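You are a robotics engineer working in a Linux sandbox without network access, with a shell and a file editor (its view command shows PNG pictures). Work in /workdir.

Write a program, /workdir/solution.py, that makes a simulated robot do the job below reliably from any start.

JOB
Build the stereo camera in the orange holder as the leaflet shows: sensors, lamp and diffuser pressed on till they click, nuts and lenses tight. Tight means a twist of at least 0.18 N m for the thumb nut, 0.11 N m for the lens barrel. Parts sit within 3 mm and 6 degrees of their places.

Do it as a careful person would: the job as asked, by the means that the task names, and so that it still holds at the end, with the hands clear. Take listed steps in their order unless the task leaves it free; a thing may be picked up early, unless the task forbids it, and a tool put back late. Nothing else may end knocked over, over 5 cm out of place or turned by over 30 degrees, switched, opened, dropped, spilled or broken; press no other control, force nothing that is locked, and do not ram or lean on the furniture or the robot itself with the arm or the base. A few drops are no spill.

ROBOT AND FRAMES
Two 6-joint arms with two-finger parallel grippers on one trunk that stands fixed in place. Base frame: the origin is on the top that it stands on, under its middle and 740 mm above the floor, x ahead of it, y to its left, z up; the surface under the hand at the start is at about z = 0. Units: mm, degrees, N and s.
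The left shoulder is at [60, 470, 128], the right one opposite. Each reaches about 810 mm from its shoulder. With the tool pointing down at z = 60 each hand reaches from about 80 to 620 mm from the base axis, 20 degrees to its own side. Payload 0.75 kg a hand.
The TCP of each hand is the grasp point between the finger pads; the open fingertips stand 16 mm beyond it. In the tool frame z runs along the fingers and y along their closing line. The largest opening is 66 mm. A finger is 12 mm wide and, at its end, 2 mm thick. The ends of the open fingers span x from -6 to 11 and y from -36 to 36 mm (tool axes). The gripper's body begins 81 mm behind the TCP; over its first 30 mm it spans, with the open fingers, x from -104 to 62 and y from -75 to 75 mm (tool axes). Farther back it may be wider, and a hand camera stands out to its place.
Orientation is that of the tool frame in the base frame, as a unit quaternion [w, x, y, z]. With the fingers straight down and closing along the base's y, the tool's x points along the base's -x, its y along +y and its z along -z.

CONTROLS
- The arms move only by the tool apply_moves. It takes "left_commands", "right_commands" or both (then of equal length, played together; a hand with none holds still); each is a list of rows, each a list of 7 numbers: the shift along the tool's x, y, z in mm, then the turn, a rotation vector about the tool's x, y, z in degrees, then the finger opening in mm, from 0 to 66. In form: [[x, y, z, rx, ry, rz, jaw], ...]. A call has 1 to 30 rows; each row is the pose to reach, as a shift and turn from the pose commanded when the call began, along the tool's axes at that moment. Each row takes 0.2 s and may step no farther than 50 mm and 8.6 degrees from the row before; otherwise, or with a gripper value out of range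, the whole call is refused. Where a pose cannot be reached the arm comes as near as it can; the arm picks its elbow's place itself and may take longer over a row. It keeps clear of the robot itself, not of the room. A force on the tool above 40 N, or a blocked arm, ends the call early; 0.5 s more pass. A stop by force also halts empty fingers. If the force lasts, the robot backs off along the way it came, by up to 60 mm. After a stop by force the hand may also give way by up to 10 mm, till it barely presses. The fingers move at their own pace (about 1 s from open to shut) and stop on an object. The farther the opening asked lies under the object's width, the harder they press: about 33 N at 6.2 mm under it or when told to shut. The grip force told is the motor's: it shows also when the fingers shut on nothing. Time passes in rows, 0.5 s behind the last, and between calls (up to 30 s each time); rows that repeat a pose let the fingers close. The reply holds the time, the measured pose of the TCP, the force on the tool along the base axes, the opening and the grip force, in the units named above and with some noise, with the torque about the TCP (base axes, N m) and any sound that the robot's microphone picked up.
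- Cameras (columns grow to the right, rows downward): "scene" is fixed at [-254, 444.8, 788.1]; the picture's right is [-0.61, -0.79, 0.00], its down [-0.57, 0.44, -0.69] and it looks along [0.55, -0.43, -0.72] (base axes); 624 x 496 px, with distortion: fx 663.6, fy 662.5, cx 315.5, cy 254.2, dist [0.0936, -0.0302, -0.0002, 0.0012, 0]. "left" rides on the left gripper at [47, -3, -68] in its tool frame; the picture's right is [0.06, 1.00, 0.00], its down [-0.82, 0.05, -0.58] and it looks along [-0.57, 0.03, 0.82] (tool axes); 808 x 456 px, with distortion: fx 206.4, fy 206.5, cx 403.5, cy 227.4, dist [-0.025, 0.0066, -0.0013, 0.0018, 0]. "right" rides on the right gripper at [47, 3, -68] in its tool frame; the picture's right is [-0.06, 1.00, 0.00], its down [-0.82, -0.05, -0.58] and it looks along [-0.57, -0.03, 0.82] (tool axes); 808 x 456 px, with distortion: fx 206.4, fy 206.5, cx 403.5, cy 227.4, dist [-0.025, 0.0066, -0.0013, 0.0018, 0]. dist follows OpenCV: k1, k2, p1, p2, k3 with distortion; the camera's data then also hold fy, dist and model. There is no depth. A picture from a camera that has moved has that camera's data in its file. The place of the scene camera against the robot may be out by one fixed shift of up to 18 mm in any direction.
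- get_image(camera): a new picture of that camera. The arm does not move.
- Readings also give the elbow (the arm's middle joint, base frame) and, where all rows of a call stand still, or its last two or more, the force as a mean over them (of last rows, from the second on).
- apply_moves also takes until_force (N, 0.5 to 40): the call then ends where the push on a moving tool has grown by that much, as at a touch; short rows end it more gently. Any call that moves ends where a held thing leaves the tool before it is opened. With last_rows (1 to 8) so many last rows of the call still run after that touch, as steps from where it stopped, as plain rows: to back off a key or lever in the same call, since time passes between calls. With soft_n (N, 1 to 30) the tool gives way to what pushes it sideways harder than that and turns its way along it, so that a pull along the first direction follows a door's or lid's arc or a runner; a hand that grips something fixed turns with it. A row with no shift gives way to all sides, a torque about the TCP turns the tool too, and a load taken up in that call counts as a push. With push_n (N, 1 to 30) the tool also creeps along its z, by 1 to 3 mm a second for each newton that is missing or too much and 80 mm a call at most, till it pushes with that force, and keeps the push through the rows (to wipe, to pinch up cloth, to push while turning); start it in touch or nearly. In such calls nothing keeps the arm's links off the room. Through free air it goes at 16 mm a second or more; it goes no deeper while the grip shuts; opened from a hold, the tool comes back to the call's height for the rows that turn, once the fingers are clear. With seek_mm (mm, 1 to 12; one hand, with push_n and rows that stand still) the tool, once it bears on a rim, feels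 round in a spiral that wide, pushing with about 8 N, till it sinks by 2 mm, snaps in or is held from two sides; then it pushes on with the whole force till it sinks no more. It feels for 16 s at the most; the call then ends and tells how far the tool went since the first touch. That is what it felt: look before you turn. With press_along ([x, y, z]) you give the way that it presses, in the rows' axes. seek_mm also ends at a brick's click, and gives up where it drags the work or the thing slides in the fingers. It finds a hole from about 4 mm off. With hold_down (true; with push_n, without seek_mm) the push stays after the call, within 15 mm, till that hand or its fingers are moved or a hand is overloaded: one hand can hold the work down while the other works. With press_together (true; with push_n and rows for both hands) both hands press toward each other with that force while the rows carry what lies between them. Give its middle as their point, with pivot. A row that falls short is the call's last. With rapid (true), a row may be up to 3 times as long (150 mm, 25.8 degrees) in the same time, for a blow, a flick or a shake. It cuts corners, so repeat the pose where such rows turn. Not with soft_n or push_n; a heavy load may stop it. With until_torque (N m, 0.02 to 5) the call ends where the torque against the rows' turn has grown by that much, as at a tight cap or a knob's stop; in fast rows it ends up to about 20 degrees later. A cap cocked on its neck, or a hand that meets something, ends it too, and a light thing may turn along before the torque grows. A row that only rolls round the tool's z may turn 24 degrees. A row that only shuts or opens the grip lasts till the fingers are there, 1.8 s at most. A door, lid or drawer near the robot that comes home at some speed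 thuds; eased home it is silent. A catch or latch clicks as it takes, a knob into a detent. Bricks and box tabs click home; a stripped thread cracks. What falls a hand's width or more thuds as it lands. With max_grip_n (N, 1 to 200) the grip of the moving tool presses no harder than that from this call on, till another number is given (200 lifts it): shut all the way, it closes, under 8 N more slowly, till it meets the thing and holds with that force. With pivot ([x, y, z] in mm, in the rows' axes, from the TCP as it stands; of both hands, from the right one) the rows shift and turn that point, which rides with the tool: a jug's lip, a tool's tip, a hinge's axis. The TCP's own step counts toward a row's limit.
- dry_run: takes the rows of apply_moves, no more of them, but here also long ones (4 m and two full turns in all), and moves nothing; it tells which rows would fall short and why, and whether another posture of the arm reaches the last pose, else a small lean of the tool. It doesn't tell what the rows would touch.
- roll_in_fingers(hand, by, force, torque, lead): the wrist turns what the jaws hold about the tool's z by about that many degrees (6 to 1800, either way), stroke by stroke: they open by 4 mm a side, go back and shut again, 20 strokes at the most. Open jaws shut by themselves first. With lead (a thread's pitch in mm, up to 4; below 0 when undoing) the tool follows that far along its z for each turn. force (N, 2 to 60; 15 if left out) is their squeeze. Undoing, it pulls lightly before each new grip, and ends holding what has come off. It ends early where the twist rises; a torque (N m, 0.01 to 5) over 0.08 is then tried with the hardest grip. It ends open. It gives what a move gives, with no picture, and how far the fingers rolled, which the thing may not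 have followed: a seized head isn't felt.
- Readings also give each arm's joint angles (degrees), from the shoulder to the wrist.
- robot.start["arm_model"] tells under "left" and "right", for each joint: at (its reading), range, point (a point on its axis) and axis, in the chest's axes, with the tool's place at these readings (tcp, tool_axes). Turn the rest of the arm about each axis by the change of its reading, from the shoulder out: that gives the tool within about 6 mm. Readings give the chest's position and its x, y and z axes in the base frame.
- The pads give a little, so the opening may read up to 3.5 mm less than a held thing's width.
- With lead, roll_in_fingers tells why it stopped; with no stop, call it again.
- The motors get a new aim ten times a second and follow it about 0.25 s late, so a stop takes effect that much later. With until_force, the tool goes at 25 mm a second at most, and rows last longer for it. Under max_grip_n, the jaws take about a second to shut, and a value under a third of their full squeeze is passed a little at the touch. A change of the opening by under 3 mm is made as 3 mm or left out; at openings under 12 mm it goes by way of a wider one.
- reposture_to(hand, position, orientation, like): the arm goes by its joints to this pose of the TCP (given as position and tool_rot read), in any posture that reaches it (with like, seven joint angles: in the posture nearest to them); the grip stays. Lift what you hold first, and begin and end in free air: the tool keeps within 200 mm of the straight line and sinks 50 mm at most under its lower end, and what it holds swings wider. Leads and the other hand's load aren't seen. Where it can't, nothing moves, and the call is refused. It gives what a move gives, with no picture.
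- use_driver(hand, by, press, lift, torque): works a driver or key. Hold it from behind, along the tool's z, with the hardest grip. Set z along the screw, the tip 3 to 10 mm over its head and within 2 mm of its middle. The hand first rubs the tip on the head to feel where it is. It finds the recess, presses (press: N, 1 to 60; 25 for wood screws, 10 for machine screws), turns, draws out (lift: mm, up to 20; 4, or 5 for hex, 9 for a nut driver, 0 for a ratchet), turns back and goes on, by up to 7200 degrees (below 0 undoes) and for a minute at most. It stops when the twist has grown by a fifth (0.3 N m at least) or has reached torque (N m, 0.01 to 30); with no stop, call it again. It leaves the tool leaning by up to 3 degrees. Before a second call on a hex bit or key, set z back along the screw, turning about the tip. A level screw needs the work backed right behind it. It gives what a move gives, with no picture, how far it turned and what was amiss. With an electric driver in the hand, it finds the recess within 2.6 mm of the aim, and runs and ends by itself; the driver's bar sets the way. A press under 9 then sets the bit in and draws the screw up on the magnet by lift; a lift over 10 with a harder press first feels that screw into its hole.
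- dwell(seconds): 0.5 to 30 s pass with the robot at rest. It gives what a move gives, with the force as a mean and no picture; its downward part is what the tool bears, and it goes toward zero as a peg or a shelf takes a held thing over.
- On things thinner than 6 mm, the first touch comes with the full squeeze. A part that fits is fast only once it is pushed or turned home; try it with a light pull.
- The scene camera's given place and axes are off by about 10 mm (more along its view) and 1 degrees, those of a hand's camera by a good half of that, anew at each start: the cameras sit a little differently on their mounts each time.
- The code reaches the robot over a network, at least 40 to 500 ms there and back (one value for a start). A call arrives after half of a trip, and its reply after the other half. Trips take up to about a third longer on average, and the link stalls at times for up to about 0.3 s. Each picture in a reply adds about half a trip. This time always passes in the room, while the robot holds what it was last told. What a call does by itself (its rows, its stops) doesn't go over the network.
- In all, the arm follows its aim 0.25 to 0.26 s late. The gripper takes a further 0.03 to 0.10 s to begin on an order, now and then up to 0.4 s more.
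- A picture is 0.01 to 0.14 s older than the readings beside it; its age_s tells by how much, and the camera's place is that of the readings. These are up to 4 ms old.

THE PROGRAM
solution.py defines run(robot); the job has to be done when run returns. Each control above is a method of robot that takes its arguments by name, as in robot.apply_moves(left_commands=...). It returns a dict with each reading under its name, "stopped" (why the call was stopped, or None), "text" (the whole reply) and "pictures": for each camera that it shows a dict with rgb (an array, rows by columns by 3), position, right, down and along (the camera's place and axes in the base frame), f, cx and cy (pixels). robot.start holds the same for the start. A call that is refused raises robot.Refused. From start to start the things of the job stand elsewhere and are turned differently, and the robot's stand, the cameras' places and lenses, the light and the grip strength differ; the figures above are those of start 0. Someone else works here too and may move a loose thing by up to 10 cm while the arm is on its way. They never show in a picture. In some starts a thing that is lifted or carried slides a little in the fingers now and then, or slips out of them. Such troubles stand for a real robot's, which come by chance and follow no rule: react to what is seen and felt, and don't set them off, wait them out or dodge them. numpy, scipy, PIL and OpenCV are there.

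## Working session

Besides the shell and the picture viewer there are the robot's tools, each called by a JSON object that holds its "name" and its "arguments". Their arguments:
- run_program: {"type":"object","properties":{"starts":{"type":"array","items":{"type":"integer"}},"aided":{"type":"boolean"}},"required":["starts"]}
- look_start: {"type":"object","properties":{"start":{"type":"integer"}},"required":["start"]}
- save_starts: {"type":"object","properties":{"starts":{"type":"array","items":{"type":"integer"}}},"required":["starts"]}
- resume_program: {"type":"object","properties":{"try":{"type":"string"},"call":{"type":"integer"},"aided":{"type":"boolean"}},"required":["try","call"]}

Start 0 reads:
time_s: 0.0
left_position: [323.4, 145.1, 273.3]
left_tool_rot: [-0.004, 0.001, 1.0, 0.004]
left_wrist_force: [-0.1, -0.6, 0.3]
left_ft_torque: [0.07, 0.03, -0.02]
left_width: 65.9
left_finger_force: 0.1
left_joint angles: [51.0, 13.5, 0.0, 63.5, 0.0, 103.6, 50.9]
left_elbow: [141.0, 370.1, 406.0]
right_position: [315.2, -161.8, 264.8]
right_tool_rot: [-0.004, 0.0, 1.0, -0.004]
right_wrist_force: [-0.1, -0.3, -0.1]
right_ft_torque: [-0.01, 0.01, -0.03]
right_width: 65.9
right_finger_force: 0.1
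right_joint angles: [50.4, 9.2, 0.0, 71.2, 0.0, 100.2, 50.3]
right_elbow: [128.0, -388.1, 414.9]
chest position: [-0.0, -0.1, 128.1]
chest axes: [[1.0, -0.0004, 0.0], [0.0004, 1.0, 0.0], [0.0, 0.0, 1.0]]
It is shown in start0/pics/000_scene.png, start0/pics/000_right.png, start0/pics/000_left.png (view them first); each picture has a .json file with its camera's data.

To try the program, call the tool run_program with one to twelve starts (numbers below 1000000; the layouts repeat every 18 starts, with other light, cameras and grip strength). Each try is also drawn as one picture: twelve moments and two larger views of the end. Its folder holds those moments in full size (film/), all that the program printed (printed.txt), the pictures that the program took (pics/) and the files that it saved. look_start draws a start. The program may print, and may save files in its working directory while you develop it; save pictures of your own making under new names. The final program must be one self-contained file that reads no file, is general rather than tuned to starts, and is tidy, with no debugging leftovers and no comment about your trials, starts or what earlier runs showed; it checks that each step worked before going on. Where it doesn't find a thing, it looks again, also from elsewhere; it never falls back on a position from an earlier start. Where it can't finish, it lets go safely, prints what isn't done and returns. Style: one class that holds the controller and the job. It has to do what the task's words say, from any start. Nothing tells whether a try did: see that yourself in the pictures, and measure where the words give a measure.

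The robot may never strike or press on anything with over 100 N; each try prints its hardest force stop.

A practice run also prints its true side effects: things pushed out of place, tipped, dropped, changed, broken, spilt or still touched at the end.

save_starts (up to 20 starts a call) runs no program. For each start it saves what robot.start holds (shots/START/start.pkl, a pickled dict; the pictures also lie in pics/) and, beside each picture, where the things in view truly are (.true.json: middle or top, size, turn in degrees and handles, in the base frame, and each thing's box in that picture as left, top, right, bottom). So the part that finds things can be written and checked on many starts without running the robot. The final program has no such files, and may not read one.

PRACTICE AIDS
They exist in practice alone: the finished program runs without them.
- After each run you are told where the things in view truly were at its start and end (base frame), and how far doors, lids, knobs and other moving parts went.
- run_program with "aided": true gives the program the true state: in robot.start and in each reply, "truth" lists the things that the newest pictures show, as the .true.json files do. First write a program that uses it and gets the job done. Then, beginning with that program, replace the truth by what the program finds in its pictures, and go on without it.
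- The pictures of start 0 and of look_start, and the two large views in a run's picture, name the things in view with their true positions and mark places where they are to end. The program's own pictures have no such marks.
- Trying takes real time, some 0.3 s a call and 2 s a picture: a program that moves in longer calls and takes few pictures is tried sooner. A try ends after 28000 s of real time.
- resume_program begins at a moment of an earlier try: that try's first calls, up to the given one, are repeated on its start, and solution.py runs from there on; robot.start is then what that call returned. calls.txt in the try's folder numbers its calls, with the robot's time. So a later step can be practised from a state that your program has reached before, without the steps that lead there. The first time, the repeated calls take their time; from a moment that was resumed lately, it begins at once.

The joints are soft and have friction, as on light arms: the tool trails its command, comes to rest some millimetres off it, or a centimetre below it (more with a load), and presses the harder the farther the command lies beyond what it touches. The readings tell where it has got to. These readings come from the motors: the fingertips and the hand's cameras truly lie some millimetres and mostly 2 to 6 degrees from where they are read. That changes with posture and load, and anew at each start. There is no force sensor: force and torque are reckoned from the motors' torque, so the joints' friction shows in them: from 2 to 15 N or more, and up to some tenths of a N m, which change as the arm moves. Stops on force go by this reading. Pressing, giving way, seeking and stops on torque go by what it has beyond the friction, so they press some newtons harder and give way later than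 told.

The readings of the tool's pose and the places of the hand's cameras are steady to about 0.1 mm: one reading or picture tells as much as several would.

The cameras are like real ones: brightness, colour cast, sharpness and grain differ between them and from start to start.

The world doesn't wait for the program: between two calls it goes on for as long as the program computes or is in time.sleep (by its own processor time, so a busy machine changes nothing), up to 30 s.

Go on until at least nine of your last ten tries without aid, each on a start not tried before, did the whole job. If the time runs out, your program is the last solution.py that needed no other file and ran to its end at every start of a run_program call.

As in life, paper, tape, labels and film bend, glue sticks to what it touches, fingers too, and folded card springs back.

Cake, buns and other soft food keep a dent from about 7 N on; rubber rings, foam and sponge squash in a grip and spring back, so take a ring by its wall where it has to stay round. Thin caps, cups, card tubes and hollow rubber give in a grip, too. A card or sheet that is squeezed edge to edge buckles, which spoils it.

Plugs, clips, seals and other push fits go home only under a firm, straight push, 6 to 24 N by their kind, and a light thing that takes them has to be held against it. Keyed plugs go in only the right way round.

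```bash
cd /workdir; ls -laR . | head -50; nproc; free -g; python3 -c "import sys, numpy, scipy, cv2, PIL; print(sys.version, numpy.__version__, scipy.__version__, cv2.__version__, PIL.__version__)"; cat start0/pics/*.json
```

```text
.:
total 16
drwxr-xr-x  4 agent agent 4096 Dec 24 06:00 .
drwxr-xr-x 22 root  root  4096 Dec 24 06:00 ..
drwxr-xr-x  2 agent agent 4096 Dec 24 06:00 pics
drwxr-xr-x  3 agent agent 4096 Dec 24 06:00 start0

./pics:
total 8
drwxr-xr-x 2 agent agent 4096 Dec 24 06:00 .
drwxr-xr-x 4 agent agent 4096 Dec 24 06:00 ..

./start0:
total 12
drwxr-xr-x 3 agent agent 4096 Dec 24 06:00 .
drwxr-xr-x 4 agent agent 4096 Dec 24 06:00 ..
drwxr-xr-x 2 agent agent 4096 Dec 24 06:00 pics

./start0/pics:
total 1404
drwxr-xr-x 2 agent agent   4096 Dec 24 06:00 .
drwxr-xr-x 3 agent agent   4096 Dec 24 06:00 ..
-rw-r--r-- 1 agent agent    271 Jan  1  1970 000_left.json
-rw-r--r-- 1 agent agent 527614 Jan  1  1970 000_left.png
-rw-r--r-- 1 agent agent    274 Jan  1  1970 000_right.json
-rw-r--r-- 1 agent agent 439975 Jan  1  1970 000_right.png
-rw-r--r-- 1 agent agent    276 Jan  1  1970 000_scene.json
-rw-r--r-- 1 agent agent 442555 Jan  1  1970 000_scene.png
2
               total        used        free      shared  buff/cache   available
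Mem:               3           0           3           0           0           3
Swap:              0           0           0
3.13.15 (main, Aug  5 2026, 12:25:43) [GCC 15.3.0] 2.3.5 1.16.1 4.12.0 12.3.0
{"position": [275.4, 141.5, 341.7], "right": [-0.0578, 0.9983, 0.0087], "down": [0.8208, 0.0425, 0.5696], "along": [0.5682, 0.04, -0.8219], "f": 206.4, "cx": 403.5, "cy": 227.4, "fy": 206.5, "dist": [-0.025, 0.0066, -0.0013, 0.0018, 0], "model": "radial", "age_s": 0.029}{"position": [268.5, -157.9, 332.6], "right": [0.0593, 0.9982, -0.0098], "down": [0.8205, -0.0431, 0.57], "along": [0.5686, -0.0419, -0.8216], "f": 206.4, "cx": 403.5, "cy": 227.4, "fy": 206.5, "dist": [-0.025, 0.0066, -0.0013, 0.0018, 0], "model": "radial", "age_s": 0.032}{"position": [-254.0, 444.8, 788.1], "right": [-0.6149, -0.7886, 0.0], "down": [-0.5691, 0.4437, -0.6923], "along": [0.5459, -0.4257, -0.7216], "f": 663.6, "cx": 315.5, "cy": 254.2, "fy": 662.5, "dist": [0.0936, -0.0302, -0.0002, 0.0012, 0], "model": "radial", "age_s": 0.017}
```

View /workdir/start0/pics/000_scene.png

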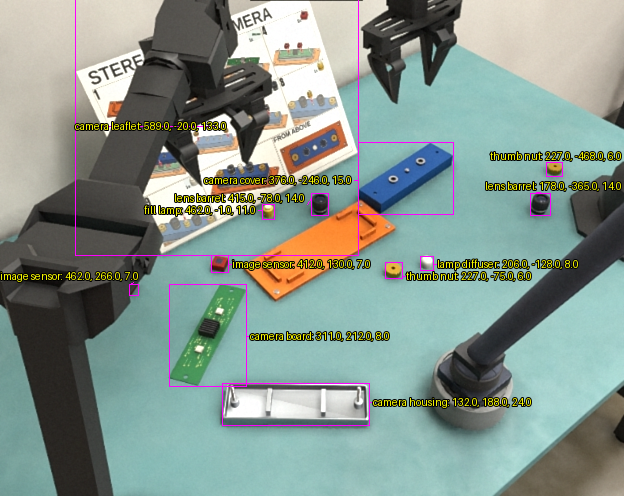

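View /workdir/start0/pics/000_left.png

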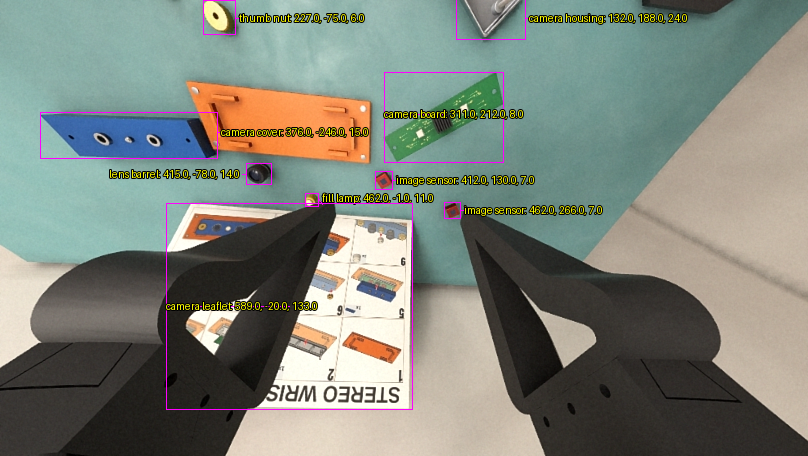

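View /workdir/start0/pics/000_right.png

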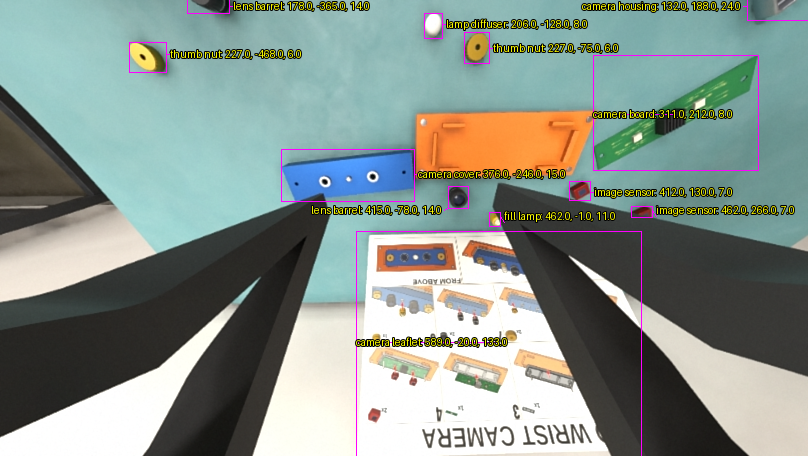

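{"name": "save_starts", "arguments": {"starts": [0,1,2,3,4,5,6,7,8,9,10,11,12,13,14,15,16,17]}}

```text
shots/0: start.pkl, pics/000_scene.true.json, pics/000_right.true.json, pics/000_left.true.json
shots/1: start.pkl, pics/000_scene.true.json, pics/000_right.true.json, pics/000_left.true.json
shots/2: start.pkl, pics/000_scene.true.json, pics/000_right.true.json, pics/000_left.true.json
shots/3: start.pkl, pics/000_scene.true.json, pics/000_right.true.json, pics/000_left.true.json
shots/4: start.pkl, pics/000_scene.true.json, pics/000_right.true.json, pics/000_left.true.json
shots/5: start.pkl, pics/000_scene.true.json, pics/000_right.true.json, pics/000_left.true.json
shots/6: start.pkl, pics/000_scene.true.json, pics/000_right.true.json, pics/000_left.true.json
shots/7: start.pkl, pics/000_scene.true.json, pics/000_right.true.json, pics/000_left.true.json
shots/8: start.pkl, pics/000_scene.true.json, pics/000_right.true.json, pics/000_left.true.json
shots/9: start.pkl, pics/000_scene.true.json, pics/000_right.true.json, pics/000_left.true.json
shots/10: start.pkl, pics/000_scene.true.json, pics/000_right.true.json, pics/000_left.true.json
shots/11: start.pkl, pics/000_scene.true.json, pics/000_right.true.json, pics/000_left.true.json
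shots/12: start.pkl, pics/000_scene.true.json, pics/000_right.true.json, pics/000_left.true.json
shots/13: start.pkl, pics/000_scene.true.json, pics/000_right.true.json, pics/000_left.true.json
shots/14: start.pkl, pics/000_scene.true.json, pics/000_right.true.json, pics/000_left.true.json
shots/15: start.pkl, pics/000_scene.true.json, pics/000_right.true.json, pics/000_left.true.json
shots/16: start.pkl, pics/000_scene.true.json, pics/000_right.true.json, pics/000_left.true.json
shots/17: start.pkl, pics/000_scene.true.json, pics/000_right.true.json, pics/000_left.true.json
```

{"name": "look_start", "arguments": {"start": 1}}

```text
time_s: 0.0
left_position: [268.6, 321.6, 342.2]
left_tool_rot: [-0.002, 0.001, 1.0, 0.002]
left_wrist_force: [-0.3, 0.0, 0.5]
left_ft_torque: [-0.04, 0.02, 0.02]
left_width: 65.9
left_finger_force: 0.1
left_joint angles: [35.5, -15.5, 0.0, 84.2, 0.0, 111.7, 35.4]
left_elbow: [41.9, 482.8, 433.0]
right_position: [289.7, -6.9, 211.2]
right_tool_rot: [-0.003, 0.0, 1.0, -0.007]
right_wrist_force: [-0.6, -0.2, 0.6]
right_ft_torque: [-0.02, -0.04, -0.02]
right_width: 65.9
right_finger_force: 0.1
right_joint angles: [63.6, 38.1, 0.0, 35.8, 0.1, 107.1, 63.5]
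right_elbow: [162.9, -262.0, 327.8]
chest position: [0.1, 0.1, 127.9]
chest axes: [[1.0, -0.0004, 0.0], [0.0004, 1.0, 0.0], [0.0, 0.0, 1.0]]
pictures: runs/002_start1/pics/000_scene.png, runs/002_start1/pics/000_right.png, runs/002_start1/pics/000_left.png
```

```bash
cd /workdir; ls shots/0 shots/0/pics; cat shots/0/pics/000_scene.true.json; echo; python3 -c "
import pickle
s=pickle.load(open('shots/0/start.pkl','rb'))
for k,v in s.items():
    if k=='pictures':
        for c,p in v.items(): print(c,{a:(b if a!='rgb' else b.shape) for a,b in p.items()})
    else: print(k,':',v)
"
```

```text
shots/0:
pics
start.pkl

shots/0/pics:
000_left.json
000_left.png
000_left.true.json
000_right.json
000_right.png
000_right.true.json
000_scene.json
000_scene.png
000_scene.true.json
{"time_s": 0.0, "things": [{"name": "camera housing", "centre": [132.0, 188.0, 24.0], "size": [190.0, 54.0, 47.0], "yaw": -130.0, "tilt": 0, "foot_top_z": [0.0, 47.0], "box": [222, 383, 369, 425]}, {"name": "camera board", "centre": [311.0, 212.0, 8.0], "size": [180.0, 44.0, 15.0], "yaw": -56.0, "tilt": 0, "foot_top_z": [0.0, 15.0], "box": [169, 284, 246, 386]}, {"name": "camera cover", "centre": [376.0, -246.0, 15.0], "size": [190.0, 54.0, 29.0], "yaw": -85.0, "tilt": 0, "foot_top_z": [0.0, 29.0], "box": [358, 142, 453, 214]}, {"name": "image sensor", "centre": [412.0, 130.0, 7.0], "size": [22.0, 22.0, 13.0], "yaw": 37.0, "tilt": 0, "foot_top_z": [0.0, 13.0], "box": [211, 255, 228, 272]}, {"name": "thumb nut", "centre": [227.0, -75.0, 6.0], "size": [26.0, 26.0, 12.0], "yaw": -1.0, "tilt": 0, "foot_top_z": [0.0, 12.0], "box": [385, 262, 402, 278]}, {"name": "lens barrel", "centre": [178.0, -365.0, 14.0], "size": [28.0, 28.0, 28.0], "yaw": 51.0, "tilt": 0, "foot_top_z": [0.0, 28.0], "box": [530, 193, 550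, 215]}, {"name": "image sensor", "centre": [462.0, 266.0, 7.0], "size": [22.0, 22.0, 13.0], "yaw": 33.0, "tilt": 0, "foot_top_z": [0.0, 13.0], "box": [129, 284, 138, 295]}, {"name": "thumb nut", "centre": [227.0, -468.0, 6.0], "size": [26.0, 26.0, 12.0], "yaw": -120.0, "tilt": 0, "foot_top_z": [0.0, 12.0], "box": [546, 162, 562, 176]}, {"name": "lens barrel", "centre": [415.0, -78.0, 14.0], "size": [28.0, 28.0, 28.0], "yaw": -175.0, "tilt": 0, "foot_top_z": [0.0, 28.0], "box": [311, 193, 328, 215]}, {"name": "fill lamp", "centre": [462.0, -1.0, 11.0], "size": [18.0, 18.0, 21.0], "yaw": 164.0, "tilt": 0, "foot_top_z": [0.0, 21.0], "box": [262, 204, 274, 219]}, {"name": "lamp diffuser", "centre": [206.0, -128.0, 8.0], "size": [18.0, 18.0, 16.0], "yaw": -179.0, "tilt": 0, "foot_top_z": [0.0, 17.0], "box": [420, 256, 433, 270]}, {"name": "camera leaflet", "centre": [589.0, -20.0, 133.0], "size": [420.0, 193.0, 265.0], "yaw": -90.0, "tilt": 0, "foot_top_z": [0.0, 265.0], "box": [75, -2, 358, 255]}]}
stopped : None
text : time_s: 0.0
left_position: [323.4, 145.1, 273.3]
left_tool_rot: [-0.004, 0.001, 1.0, 0.004]
left_wrist_force: [-0.1, -0.6, 0.3]
left_ft_torque: [0.07, 0.03, -0.02]
left_width: 65.9
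left_finger_force: 0.1
left_joint angles: [51.0, 13.5, 0.0, 63.5, 0.0, 103.6, 50.9]
left_elbow: [141.0, 370.1, 406.0]
right_position: [315.2, -161.8, 264.8]
right_tool_rot: [-0.004, 0.0, 1.0, -0.004]
right_wrist_force: [-0.1, -0.3, -0.1]
right_ft_torque: [-0.01, 0.01, -0.03]
right_width: 65.9
right_finger_force: 0.1
right_joint angles: [50.4, 9.2, 0.0, 71.2, 0.0, 100.2, 50.3]
right_elbow: [128.0, -388.1, 414.9]
chest position: [-0.0, -0.1, 128.1]
chest axes: [[1.0, -0.0004, 0.0], [0.0004, 1.0, 0.0], [0.0, 0.0, 1.0]]
time_s : 0.0
left_position : [323.4, 145.1, 273.3]
left_tool_rot : [-0.004, 0.001, 1.0, 0.004]
left_wrist_force : [-0.1, -0.6, 0.3]
left_ft_torque : [0.07, 0.03, -0.02]
left_width : 65.9
left_finger_force : 0.1
left_joint angles : [51.0, 13.5, 0.0, 63.5, 0.0, 103.6, 50.9]
left_elbow : [141.0, 370.1, 406.0]
right_position : [315.2, -161.8, 264.8]
right_tool_rot : [-0.004, 0.0, 1.0, -0.004]
right_wrist_force : [-0.1, -0.3, -0.1]
right_ft_torque : [-0.01, 0.01, -0.03]
right_width : 65.9
right_finger_force : 0.1
right_joint angles : [50.4, 9.2, 0.0, 71.2, 0.0, 100.2, 50.3]
right_elbow : [128.0, -388.1, 414.9]
chest position : [-0.0, -0.1, 128.1]
chest axes : [[1.0, -0.0004, 0.0], [0.0004, 1.0, 0.0], [0.0, 0.0, 1.0]]
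scene {'position': array([-254. ,  444.8,  788.1]), 'right': array([-0.6149, -0.7886,  0.    ]), 'down': array([-0.5691,  0.4437, -0.6923]), 'along': array([ 0.5459, -0.4257, -0.7216]), 'f': 663.6, 'cx': 315.5, 'cy': 254.2, 'fy': 662.5, 'dist': array([ 0.0936, -0.0302, -0.0002,  0.0012,  0.    ]), 'model': 'radial', 'age_s': 0.017, 'rgb': (496, 624, 3)}
right {'position': array([ 268.5, -157.9,  332.6]), 'right': array([ 0.0593,  0.9982, -0.0098]), 'down': array([ 0.8205, -0.0431,  0.57  ]), 'along': array([ 0.5686, -0.0419, -0.8216]), 'f': 206.4, 'cx': 403.5, 'cy': 227.4, 'fy': 206.5, 'dist': array([-0.025 ,  0.0066, -0.0013,  0.0018,  0.    ]), 'model': 'radial', 'age_s': 0.032, 'rgb': (456, 808, 3)}
left {'position': array([275.4, 141.5, 341.7]), 'right': array([-0.0578,  0.9983,  0.0087]), 'down': array([0.8208, 0.0425, 0.5696]), 'along': array([ 0.5682,  0.04  , -0.8219]), 'f': 206.4, 'cx': 403.5, 'cy': 227.4, 'fy': 206.5, 'dist': array([-0.025 ,  0.0066, -0.0013,  0.0018,  0.    ]), 'model': 'radial', 'age_s': 0.029, 'rgb': (456, 808, 3)}
arm_model : {'left': {'at': [50.98, 13.52, 0.0, 63.51, 0.02, 103.63, 50.85], 'range': [[-175.0, 175.0], [-104.0, 70.0], [0.0, 0.0], [2.0, 178.0], [-175.0, 175.0], [-105.0, 126.0], [-175.0, 175.0]], 'point': [[60.0, 470.0, -48.0], [60.0, 470.0, 0.0], [60.0, 470.0, 0.0], [140.6, 370.5, 277.8], [263.3, 219.1, 322.7], [324.7, 143.4, 345.1], [323.9, 144.3, 240.4]], 'axis': [[0.0, 0.0, -1.0], [0.7769, 0.6296, 0.0], [0.0, 0.0, 0.0], [0.7769, 0.6296, 0.0], [-0.6135, 0.7571, -0.2244], [0.777, 0.6295, -0.0003], [0.0075, -0.0088, 0.9999]], 'slides': [False, False, False, False, False, False, False], 'tcp': [323.2, 145.1, 145.4], 'tool_axes': [[-1.0, 0.0015, 0.0067], [0.0016, 1.0, 0.0087], [-0.0067, 0.0088, -0.9999]]}, 'right': {'at': [50.38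, 9.2, 0.0, 71.21, 0.0, 100.24, 50.29], 'range': [[-175.0, 175.0], [-104.0, 70.0], [0.0, 0.0], [2.0, 178.0], [-175.0, 175.0], [-105.0, 126.0], [-175.0, 175.0]], 'point': [[60.0, -470.0, -48.0], [60.0, -470.0, 0.0], [60.0, -470.0, 0.0], [128.1, -387.8, 286.6], [253.8, -235.8, 319.9], [316.7, -159.9, 336.6], [315.9, -160.8, 231.9]], 'axis': [[0.0, 0.0, 1.0], [-0.7703, 0.6377, 0.0], [0.0, 0.0, 0.0], [-0.7703, 0.6377, 0.0], [0.6288, 0.7596, 0.1665], [-0.7703, 0.6377, 0.0001], [-0.0074, -0.0088, -0.9999]], 'slides': [False, False, False, False, False, False, False], 'tcp': [315.3, -161.6, 136.9], 'tool_axes': [[-1.0, -0.0008, 0.0066], [-0.0009, 1.0, -0.0088], [-0.0066, -0.0088, -0.9999]]}}
```

View /workdir/runs/002_start1/pics/000_scene.png

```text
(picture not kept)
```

```bash
cd /workdir; mkdir -p dev v; cat > dev/mont.py <<'E'
import pickle, numpy as np, cv2, json
S=[pickle.load(open(f'shots/{i}/start.pkl','rb')) for i in range(18)]
for cam in ['scene','left','right']:
    for part in range(2):
        ims=[]
        for i in range(part*9,part*9+9):
            im=S[i]['pictures'][cam]['rgb'].copy()
            cv2.putText(im,str(i),(5,25),0,0.9,(255,0,0),2)
            ims.append(im)
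        print(cam,[im.shape for im in ims])
        h=max(im.shape[0] for im in ims); w=max(im.shape[1] for im in ims)
        M=np.zeros((3*h,3*w,3),np.uint8)
        for k,im in enumerate(ims):
            M[k//3*h:k//3*h+im.shape[0],k%3*w:k%3*w+im.shape[1]]=im
        cv2.imwrite(f'v/m_{cam}{part}.png',M[...,::-1])
for i in range(18):
    s=S[i]
    print(i,'scene',s['pictures']['scene']['position'],round(s['pictures']['scene']['f']),'L',s['left_position'],'R',s['right_position'],s['arm_model']['left']['point'][0],s['arm_model']['right']['point'][0],s['chest position'], s['pictures']['left']['f'],s['pictures']['right']['f'])
for i in range(18):
    T={}
    for cam in ['scene','left','right']:
        for t in json.load(open(f'shots/{i}/pics/000_{cam}.true.json'))['things']:
            T[(t['name'],tuple(t['centre']))]=t
    print(i,len(T),'; '.join(f"{k[0].split()[-1]} {int(k[1][0])},{int(k[1][1])},{int(t['yaw'])}" for k,t in sorted(T.items())))
E
python3 dev/mont.py
```

```text
scene [(496, 624, 3), (496, 624, 3), (496, 624, 3), (496, 624, 3), (496, 624, 3), (496, 624, 3), (496, 624, 3), (496, 624, 3), (496, 624, 3)]
scene [(496, 624, 3), (496, 624, 3), (496, 624, 3), (496, 624, 3), (496, 624, 3), (496, 624, 3), (496, 624, 3), (496, 624, 3), (496, 624, 3)]
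left [(456, 808, 3), (456, 808, 3), (456, 808, 3), (456, 808, 3), (456, 808, 3), (456, 808, 3), (456, 808, 3), (456, 808, 3), (456, 808, 3)]
left [(456, 808, 3), (456, 808, 3), (456, 808, 3), (456, 808, 3), (456, 808, 3), (456, 808, 3), (456, 808, 3), (456, 808, 3), (456, 808, 3)]
right [(456, 808, 3), (456, 808, 3), (456, 808, 3), (456, 808, 3), (456, 808, 3), (456, 808, 3), (456, 808, 3), (456, 808, 3), (456, 808, 3)]
right [(456, 808, 3), (456, 808, 3), (456, 808, 3), (456, 808, 3), (456, 808, 3), (456, 808, 3), (456, 808, 3), (456, 808, 3), (456, 808, 3)]
0 scene [-254.   444.8  788.1] 664 L [323.4, 145.1, 273.3] R [315.2, -161.8, 264.8] [60.0, 470.0, -48.0] [60.0, -470.0, -48.0] [-0.0, -0.1, 128.1] 206.4 206.4
1 scene [-354.6 -441.7 1276.4] 664 L [268.6, 321.6, 342.2] R [289.7, -6.9, 211.2] [60.0, 470.0, -48.0] [60.0, -470.0, -48.0] [0.1, 0.1, 127.9] 206.4 206.4
2 scene [-182.9  641.1  790.8] 590 L [343.9, 85.7, 212.2] R [352.1, -226.4, 244.1] [60.0, 470.0, -48.0] [60.0, -470.0, -48.0] [0.1, 0.0, 128.0] 206.4 206.4
3 scene [ -37.6  177.4 1032.8] 469 L [347.2, 72.9, 211.6] R [285.4, -210.1, 284.6] [60.0, 470.0, -48.0] [60.0, -470.0, -48.0] [-0.2, -0.1, 128.1] 206.4 206.4
4 scene [-269.5  785.9 1151.1] 664 L [349.3, 230.3, 245.7] R [338.3, -103.5, 211.9] [60.0, 470.0, -48.0] [60.0, -470.0, -48.0] [0.1, -0.1, 128.1] 206.4 206.4
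5 scene [-322.1  627.3 1080.7] 664 L [346.8, 74.1, 233.8] R [309.2, -173.1, 243.5] [60.0, 470.0, -48.0] [60.0, -470.0, -48.0] [0.2, -0.2, 127.9] 206.4 206.4
6 scene [ -70.2 -864.2  521.3] 530 L [346.4, 72.3, 211.9] R [320.5, -150.6, 214.1] [60.0, 470.0, -48.0] [60.0, -470.0, -48.0] [-0.2, 0.1, 128.1] 206.4 206.4
7 scene [-113.   605.3  809.4] 550 L [348.8, 231.4, 251.6] R [277.9, -83.7, 275.9] [60.0, 470.0, -48.0] [60.0, -470.0, -48.0] [-0.0, -0.1, 128.0] 206.4 206.4
8 scene [-204.9  180.9 1388.7] 664 L [340.9, 97.5, 240.4] R [343.8, -237.5, 253.4] [60.0, 470.0, -48.0] [60.0, -470.0, -48.0] [-0.2, -0.0, 127.9] 206.4 206.4
9 scene [ -85.  -355.2  915.5] 584 L [307.8, 176.3, 248.6] R [332.6, -121.3, 212.9] [60.0, 470.0, -48.0] [60.0, -470.0, -48.0] [0.0, 0.1, 127.8] 206.4 206.4
10 scene [-60.2 247.2 953.8] 521 L [380.8, 173.4, 213.1] R [321.6, -149.5, 260.2] [60.0, 470.0, -48.0] [60.0, -470.0, -48.0] [0.0, 0.0, 128.1] 206.4 206.4
11 scene [-347.8 -465.2  609.8] 549 L [393.5, 232.2, 213.7] R [278.1, -81.5, 265.6] [60.0, 470.0, -48.0] [60.0, -470.0, -48.0] [-0.1, -0.1, 127.9] 206.4 206.4
12 scene [-160.7 -743.8 1123.1] 664 L [352.6, 35.1, 210.8] R [399.2, -314.8, 260.4] [60.0, 470.0, -48.0] [60.0, -470.0, -48.0] [-0.0, -0.0, 127.9] 206.4 206.4
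13 scene [-176.4  558.8  852.2] 601 L [339.2, 102.0, 213.3] R [288.4, -206.2, 310.4] [60.0, 470.0, -48.0] [60.0, -470.0, -48.0] [0.2, -0.1, 128.0] 206.4 206.4
14 scene [-479.3  525.7  685.3] 664 L [351.0, 50.5, 212.2] R [323.4, -265.4, 270.3] [60.0, 470.0, -48.0] [60.0, -470.0, -48.0] [0.0, -0.1, 128.0] 206.4 206.4
15 scene [-313.7 -416.1  961.9] 487 L [337.8, 106.0, 212.9] R [395.7, -469.6, 208.8] [60.0, 470.0, -48.0] [60.0, -470.0, -48.0] [0.0, 0.0, 127.9] 206.4 206.4
16 scene [-538.2 -704.6  863. ] 664 L [374.3, 187.4, 213.0] R [343.1, -88.2, 212.0] [60.0, 470.0, -48.0] [60.0, -470.0, -48.0] [-0.0, 0.1, 128.1] 206.4 206.4
17 scene [-366.4  747.4  997.9] 664 L [284.0, 61.4, 267.6] R [381.0, -261.5, 214.0] [60.0, 470.0, -48.0] [60.0, -470.0, -48.0] [-0.2, -0.0, 128.0] 206.4 206.4
0 12 board 311,212,-56; cover 376,-246,-85; housing 132,188,-130; leaflet 589,-20,-90; lamp 462,-1,164; sensor 412,130,37; sensor 462,266,33; diffuser 206,-128,-179; barrel 178,-365,51; barrel 415,-78,-175; nut 227,-468,-120; nut 227,-75,-1
1 12 board 339,405,-62; cover 477,-189,112; housing 47,264,-12; leaflet 534,234,-94; lamp 237,-108,-178; sensor 277,192,-141; sensor 510,521,117; diffuser 229,-26,26; barrel 155,132,-11; barrel 259,-265,-164; nut 247,87,-35; nut 275,280,168
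2 12 board 448,355,4; cover 403,-389,142; housing 101,276,-92; leaflet 571,-40,-90; lamp 378,-214,-160; sensor 259,91,-145; sensor 374,163,77; diffuser 268,-323,-180; barrel 172,-97,-87; barrel 251,12,91; nut 130,-203,159; nut 165,-152,-119
3 12 board 407,347,76; cover 568,-343,161; housing 200,130,120; leaflet 639,-20,-90; lamp 315,-404,146; sensor 309,-12,-111; sensor 557,274,-71; diffuser 361,-287,33; barrel 155,-314,-89; barrel 390,-172,3; nut 195,-48,89; nut 332,-137,-129
4 12 board 333,371,-85; cover 404,-260,9; housing 62,276,69; leaflet 543,179,-91; lamp 413,-12,-101; sensor 239,282,-179; sensor 400,469,-79; diffuser 357,-103,164; barrel 175,63,-173; barrel 183,-131,-49; nut 127,-80,73; nut 235,-301,-45
5 12 board 381,1,101; cover 412,-238,-86; housing 180,341,-16; leaflet 536,140,-90; lamp 252,-234,-119; sensor 152,216,106; sensor 289,192,72; diffuser 202,-329,-99; barrel 212,-400,-58; barrel 338,-132,22; nut 270,-108,8; nut 329,-203,168
6 12 board 312,215,-123; cover 497,-325,175; housing 96,197,67; leaflet 570,-8,-91; lamp 275,-129,85; sensor 504,268,-157; sensor 529,357,-120; diffuser 271,-172,3; barrel 237,-223,4; barrel 445,-398,-80; nut 300,-338,-153; nut 423,8,-178
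7 11 board 358,399,-126; cover 235,-4,133; housing 199,208,-115; leaflet 628,68,-92; lamp 436,-102,-59; sensor 512,444,-15; sensor 578,352,-36; diffuser 465,-321,-148; barrel 153,-223,83; nut 321,159,94; nut 399,-46,-96
8 12 board 403,432,8; cover 535,-363,-63; housing 186,291,-11; leaflet 614,7,-86; lamp 335,-66,151; sensor 281,202,30; sensor 327,70,141; diffuser 209,-177,106; barrel 317,-157,-80; barrel 465,-23,-139; nut 333,-360,91; nut 437,-181,-22
9 12 board 51,205,54; cover 274,-191,-123; housing 322,379,-61; leaflet 539,130,-90; lamp 124,80,-35; sensor 219,166,-111; sensor 470,519,128; diffuser 145,-257,-153; barrel 113,-89,-174; barrel 232,92,90; nut 47,-162,-163; nut 179,51,-178
10 12 board 152,-36,-175; cover 389,-233,-88; housing 120,219,-133; leaflet 539,30,-90; lamp 171,-227,-103; sensor 272,345,-80; sensor 389,219,11; diffuser 319,-164,-78; barrel 255,-209,34; barrel 302,-354,-41; nut 289,-290,-2; nut 364,45,-101
11 12 board 260,427,112; cover 391,-186,-157; housing 83,328,-173; leaflet 464,134,-93; lamp 4,-150,-120; sensor 150,159,-44; sensor 375,469,-152; diffuser 155,-8,-169; barrel 140,63,33; barrel 174,-226,133; nut 239,-272,71; nut 267,-29,50
12 12 board 391,309,44; cover 555,-321,-23; housing 269,44,96; leaflet 612,43,-92; lamp 374,-326,55; sensor 161,125,-111; sensor 473,83,-3; diffuser 386,-178,158; barrel 178,-246,-63; barrel 461,-73,-44; nut 149,-57,167; nut 235,-439,152
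13 12 board 153,69,40; cover 344,-206,83; housing 477,365,36; leaflet 529,33,-94; lamp 201,-275,72; sensor 106,276,-146; sensor 180,188,-175; diffuser 202,-101,82; barrel 80,-120,66; barrel 423,-265,3; nut 357,7,-80; nut 407,-353,-169
14 11 board 235,359,16; cover 330,-23,97; housing 45,179,-89; leaflet 489,-20,-90; sensor 230,189,-45; sensor 312,108,134; diffuser 343,-228,-33; barrel 137,-355,-50; barrel 231,-475,-95; nut 178,-34,-30; nut 268,-199,-21
15 12 board 208,363,64; cover 485,-253,-56; housing -4,281,67; leaflet 502,132,-99; lamp 166,-9,-106; sensor 347,115,-93; sensor 474,427,67; diffuser 329,-378,-101; barrel 126,-280,124; barrel 374,-246,154; nut 137,71,-170; nut 198,74,-119
16 12 board 210,78,-14; cover 393,-333,58; housing 200,381,90; leaflet 640,34,-91; lamp 309,-79,69; sensor 459,367,5; sensor 521,381,-133; diffuser 473,-144,145; barrel 188,-44,133; barrel 468,-19,162; nut 248,-303,93; nut 454,100,-19
17 12 board 374,335,93; cover 596,-324,-85; housing 215,257,147; leaflet 617,49,-91; lamp 169,-24,-122; sensor 253,115,-55; sensor 443,268,51; diffuser 100,-257,-27; barrel 446,-156,88; barrel 475,-368,161; nut 248,2,-44; nut 314,-81,106
```

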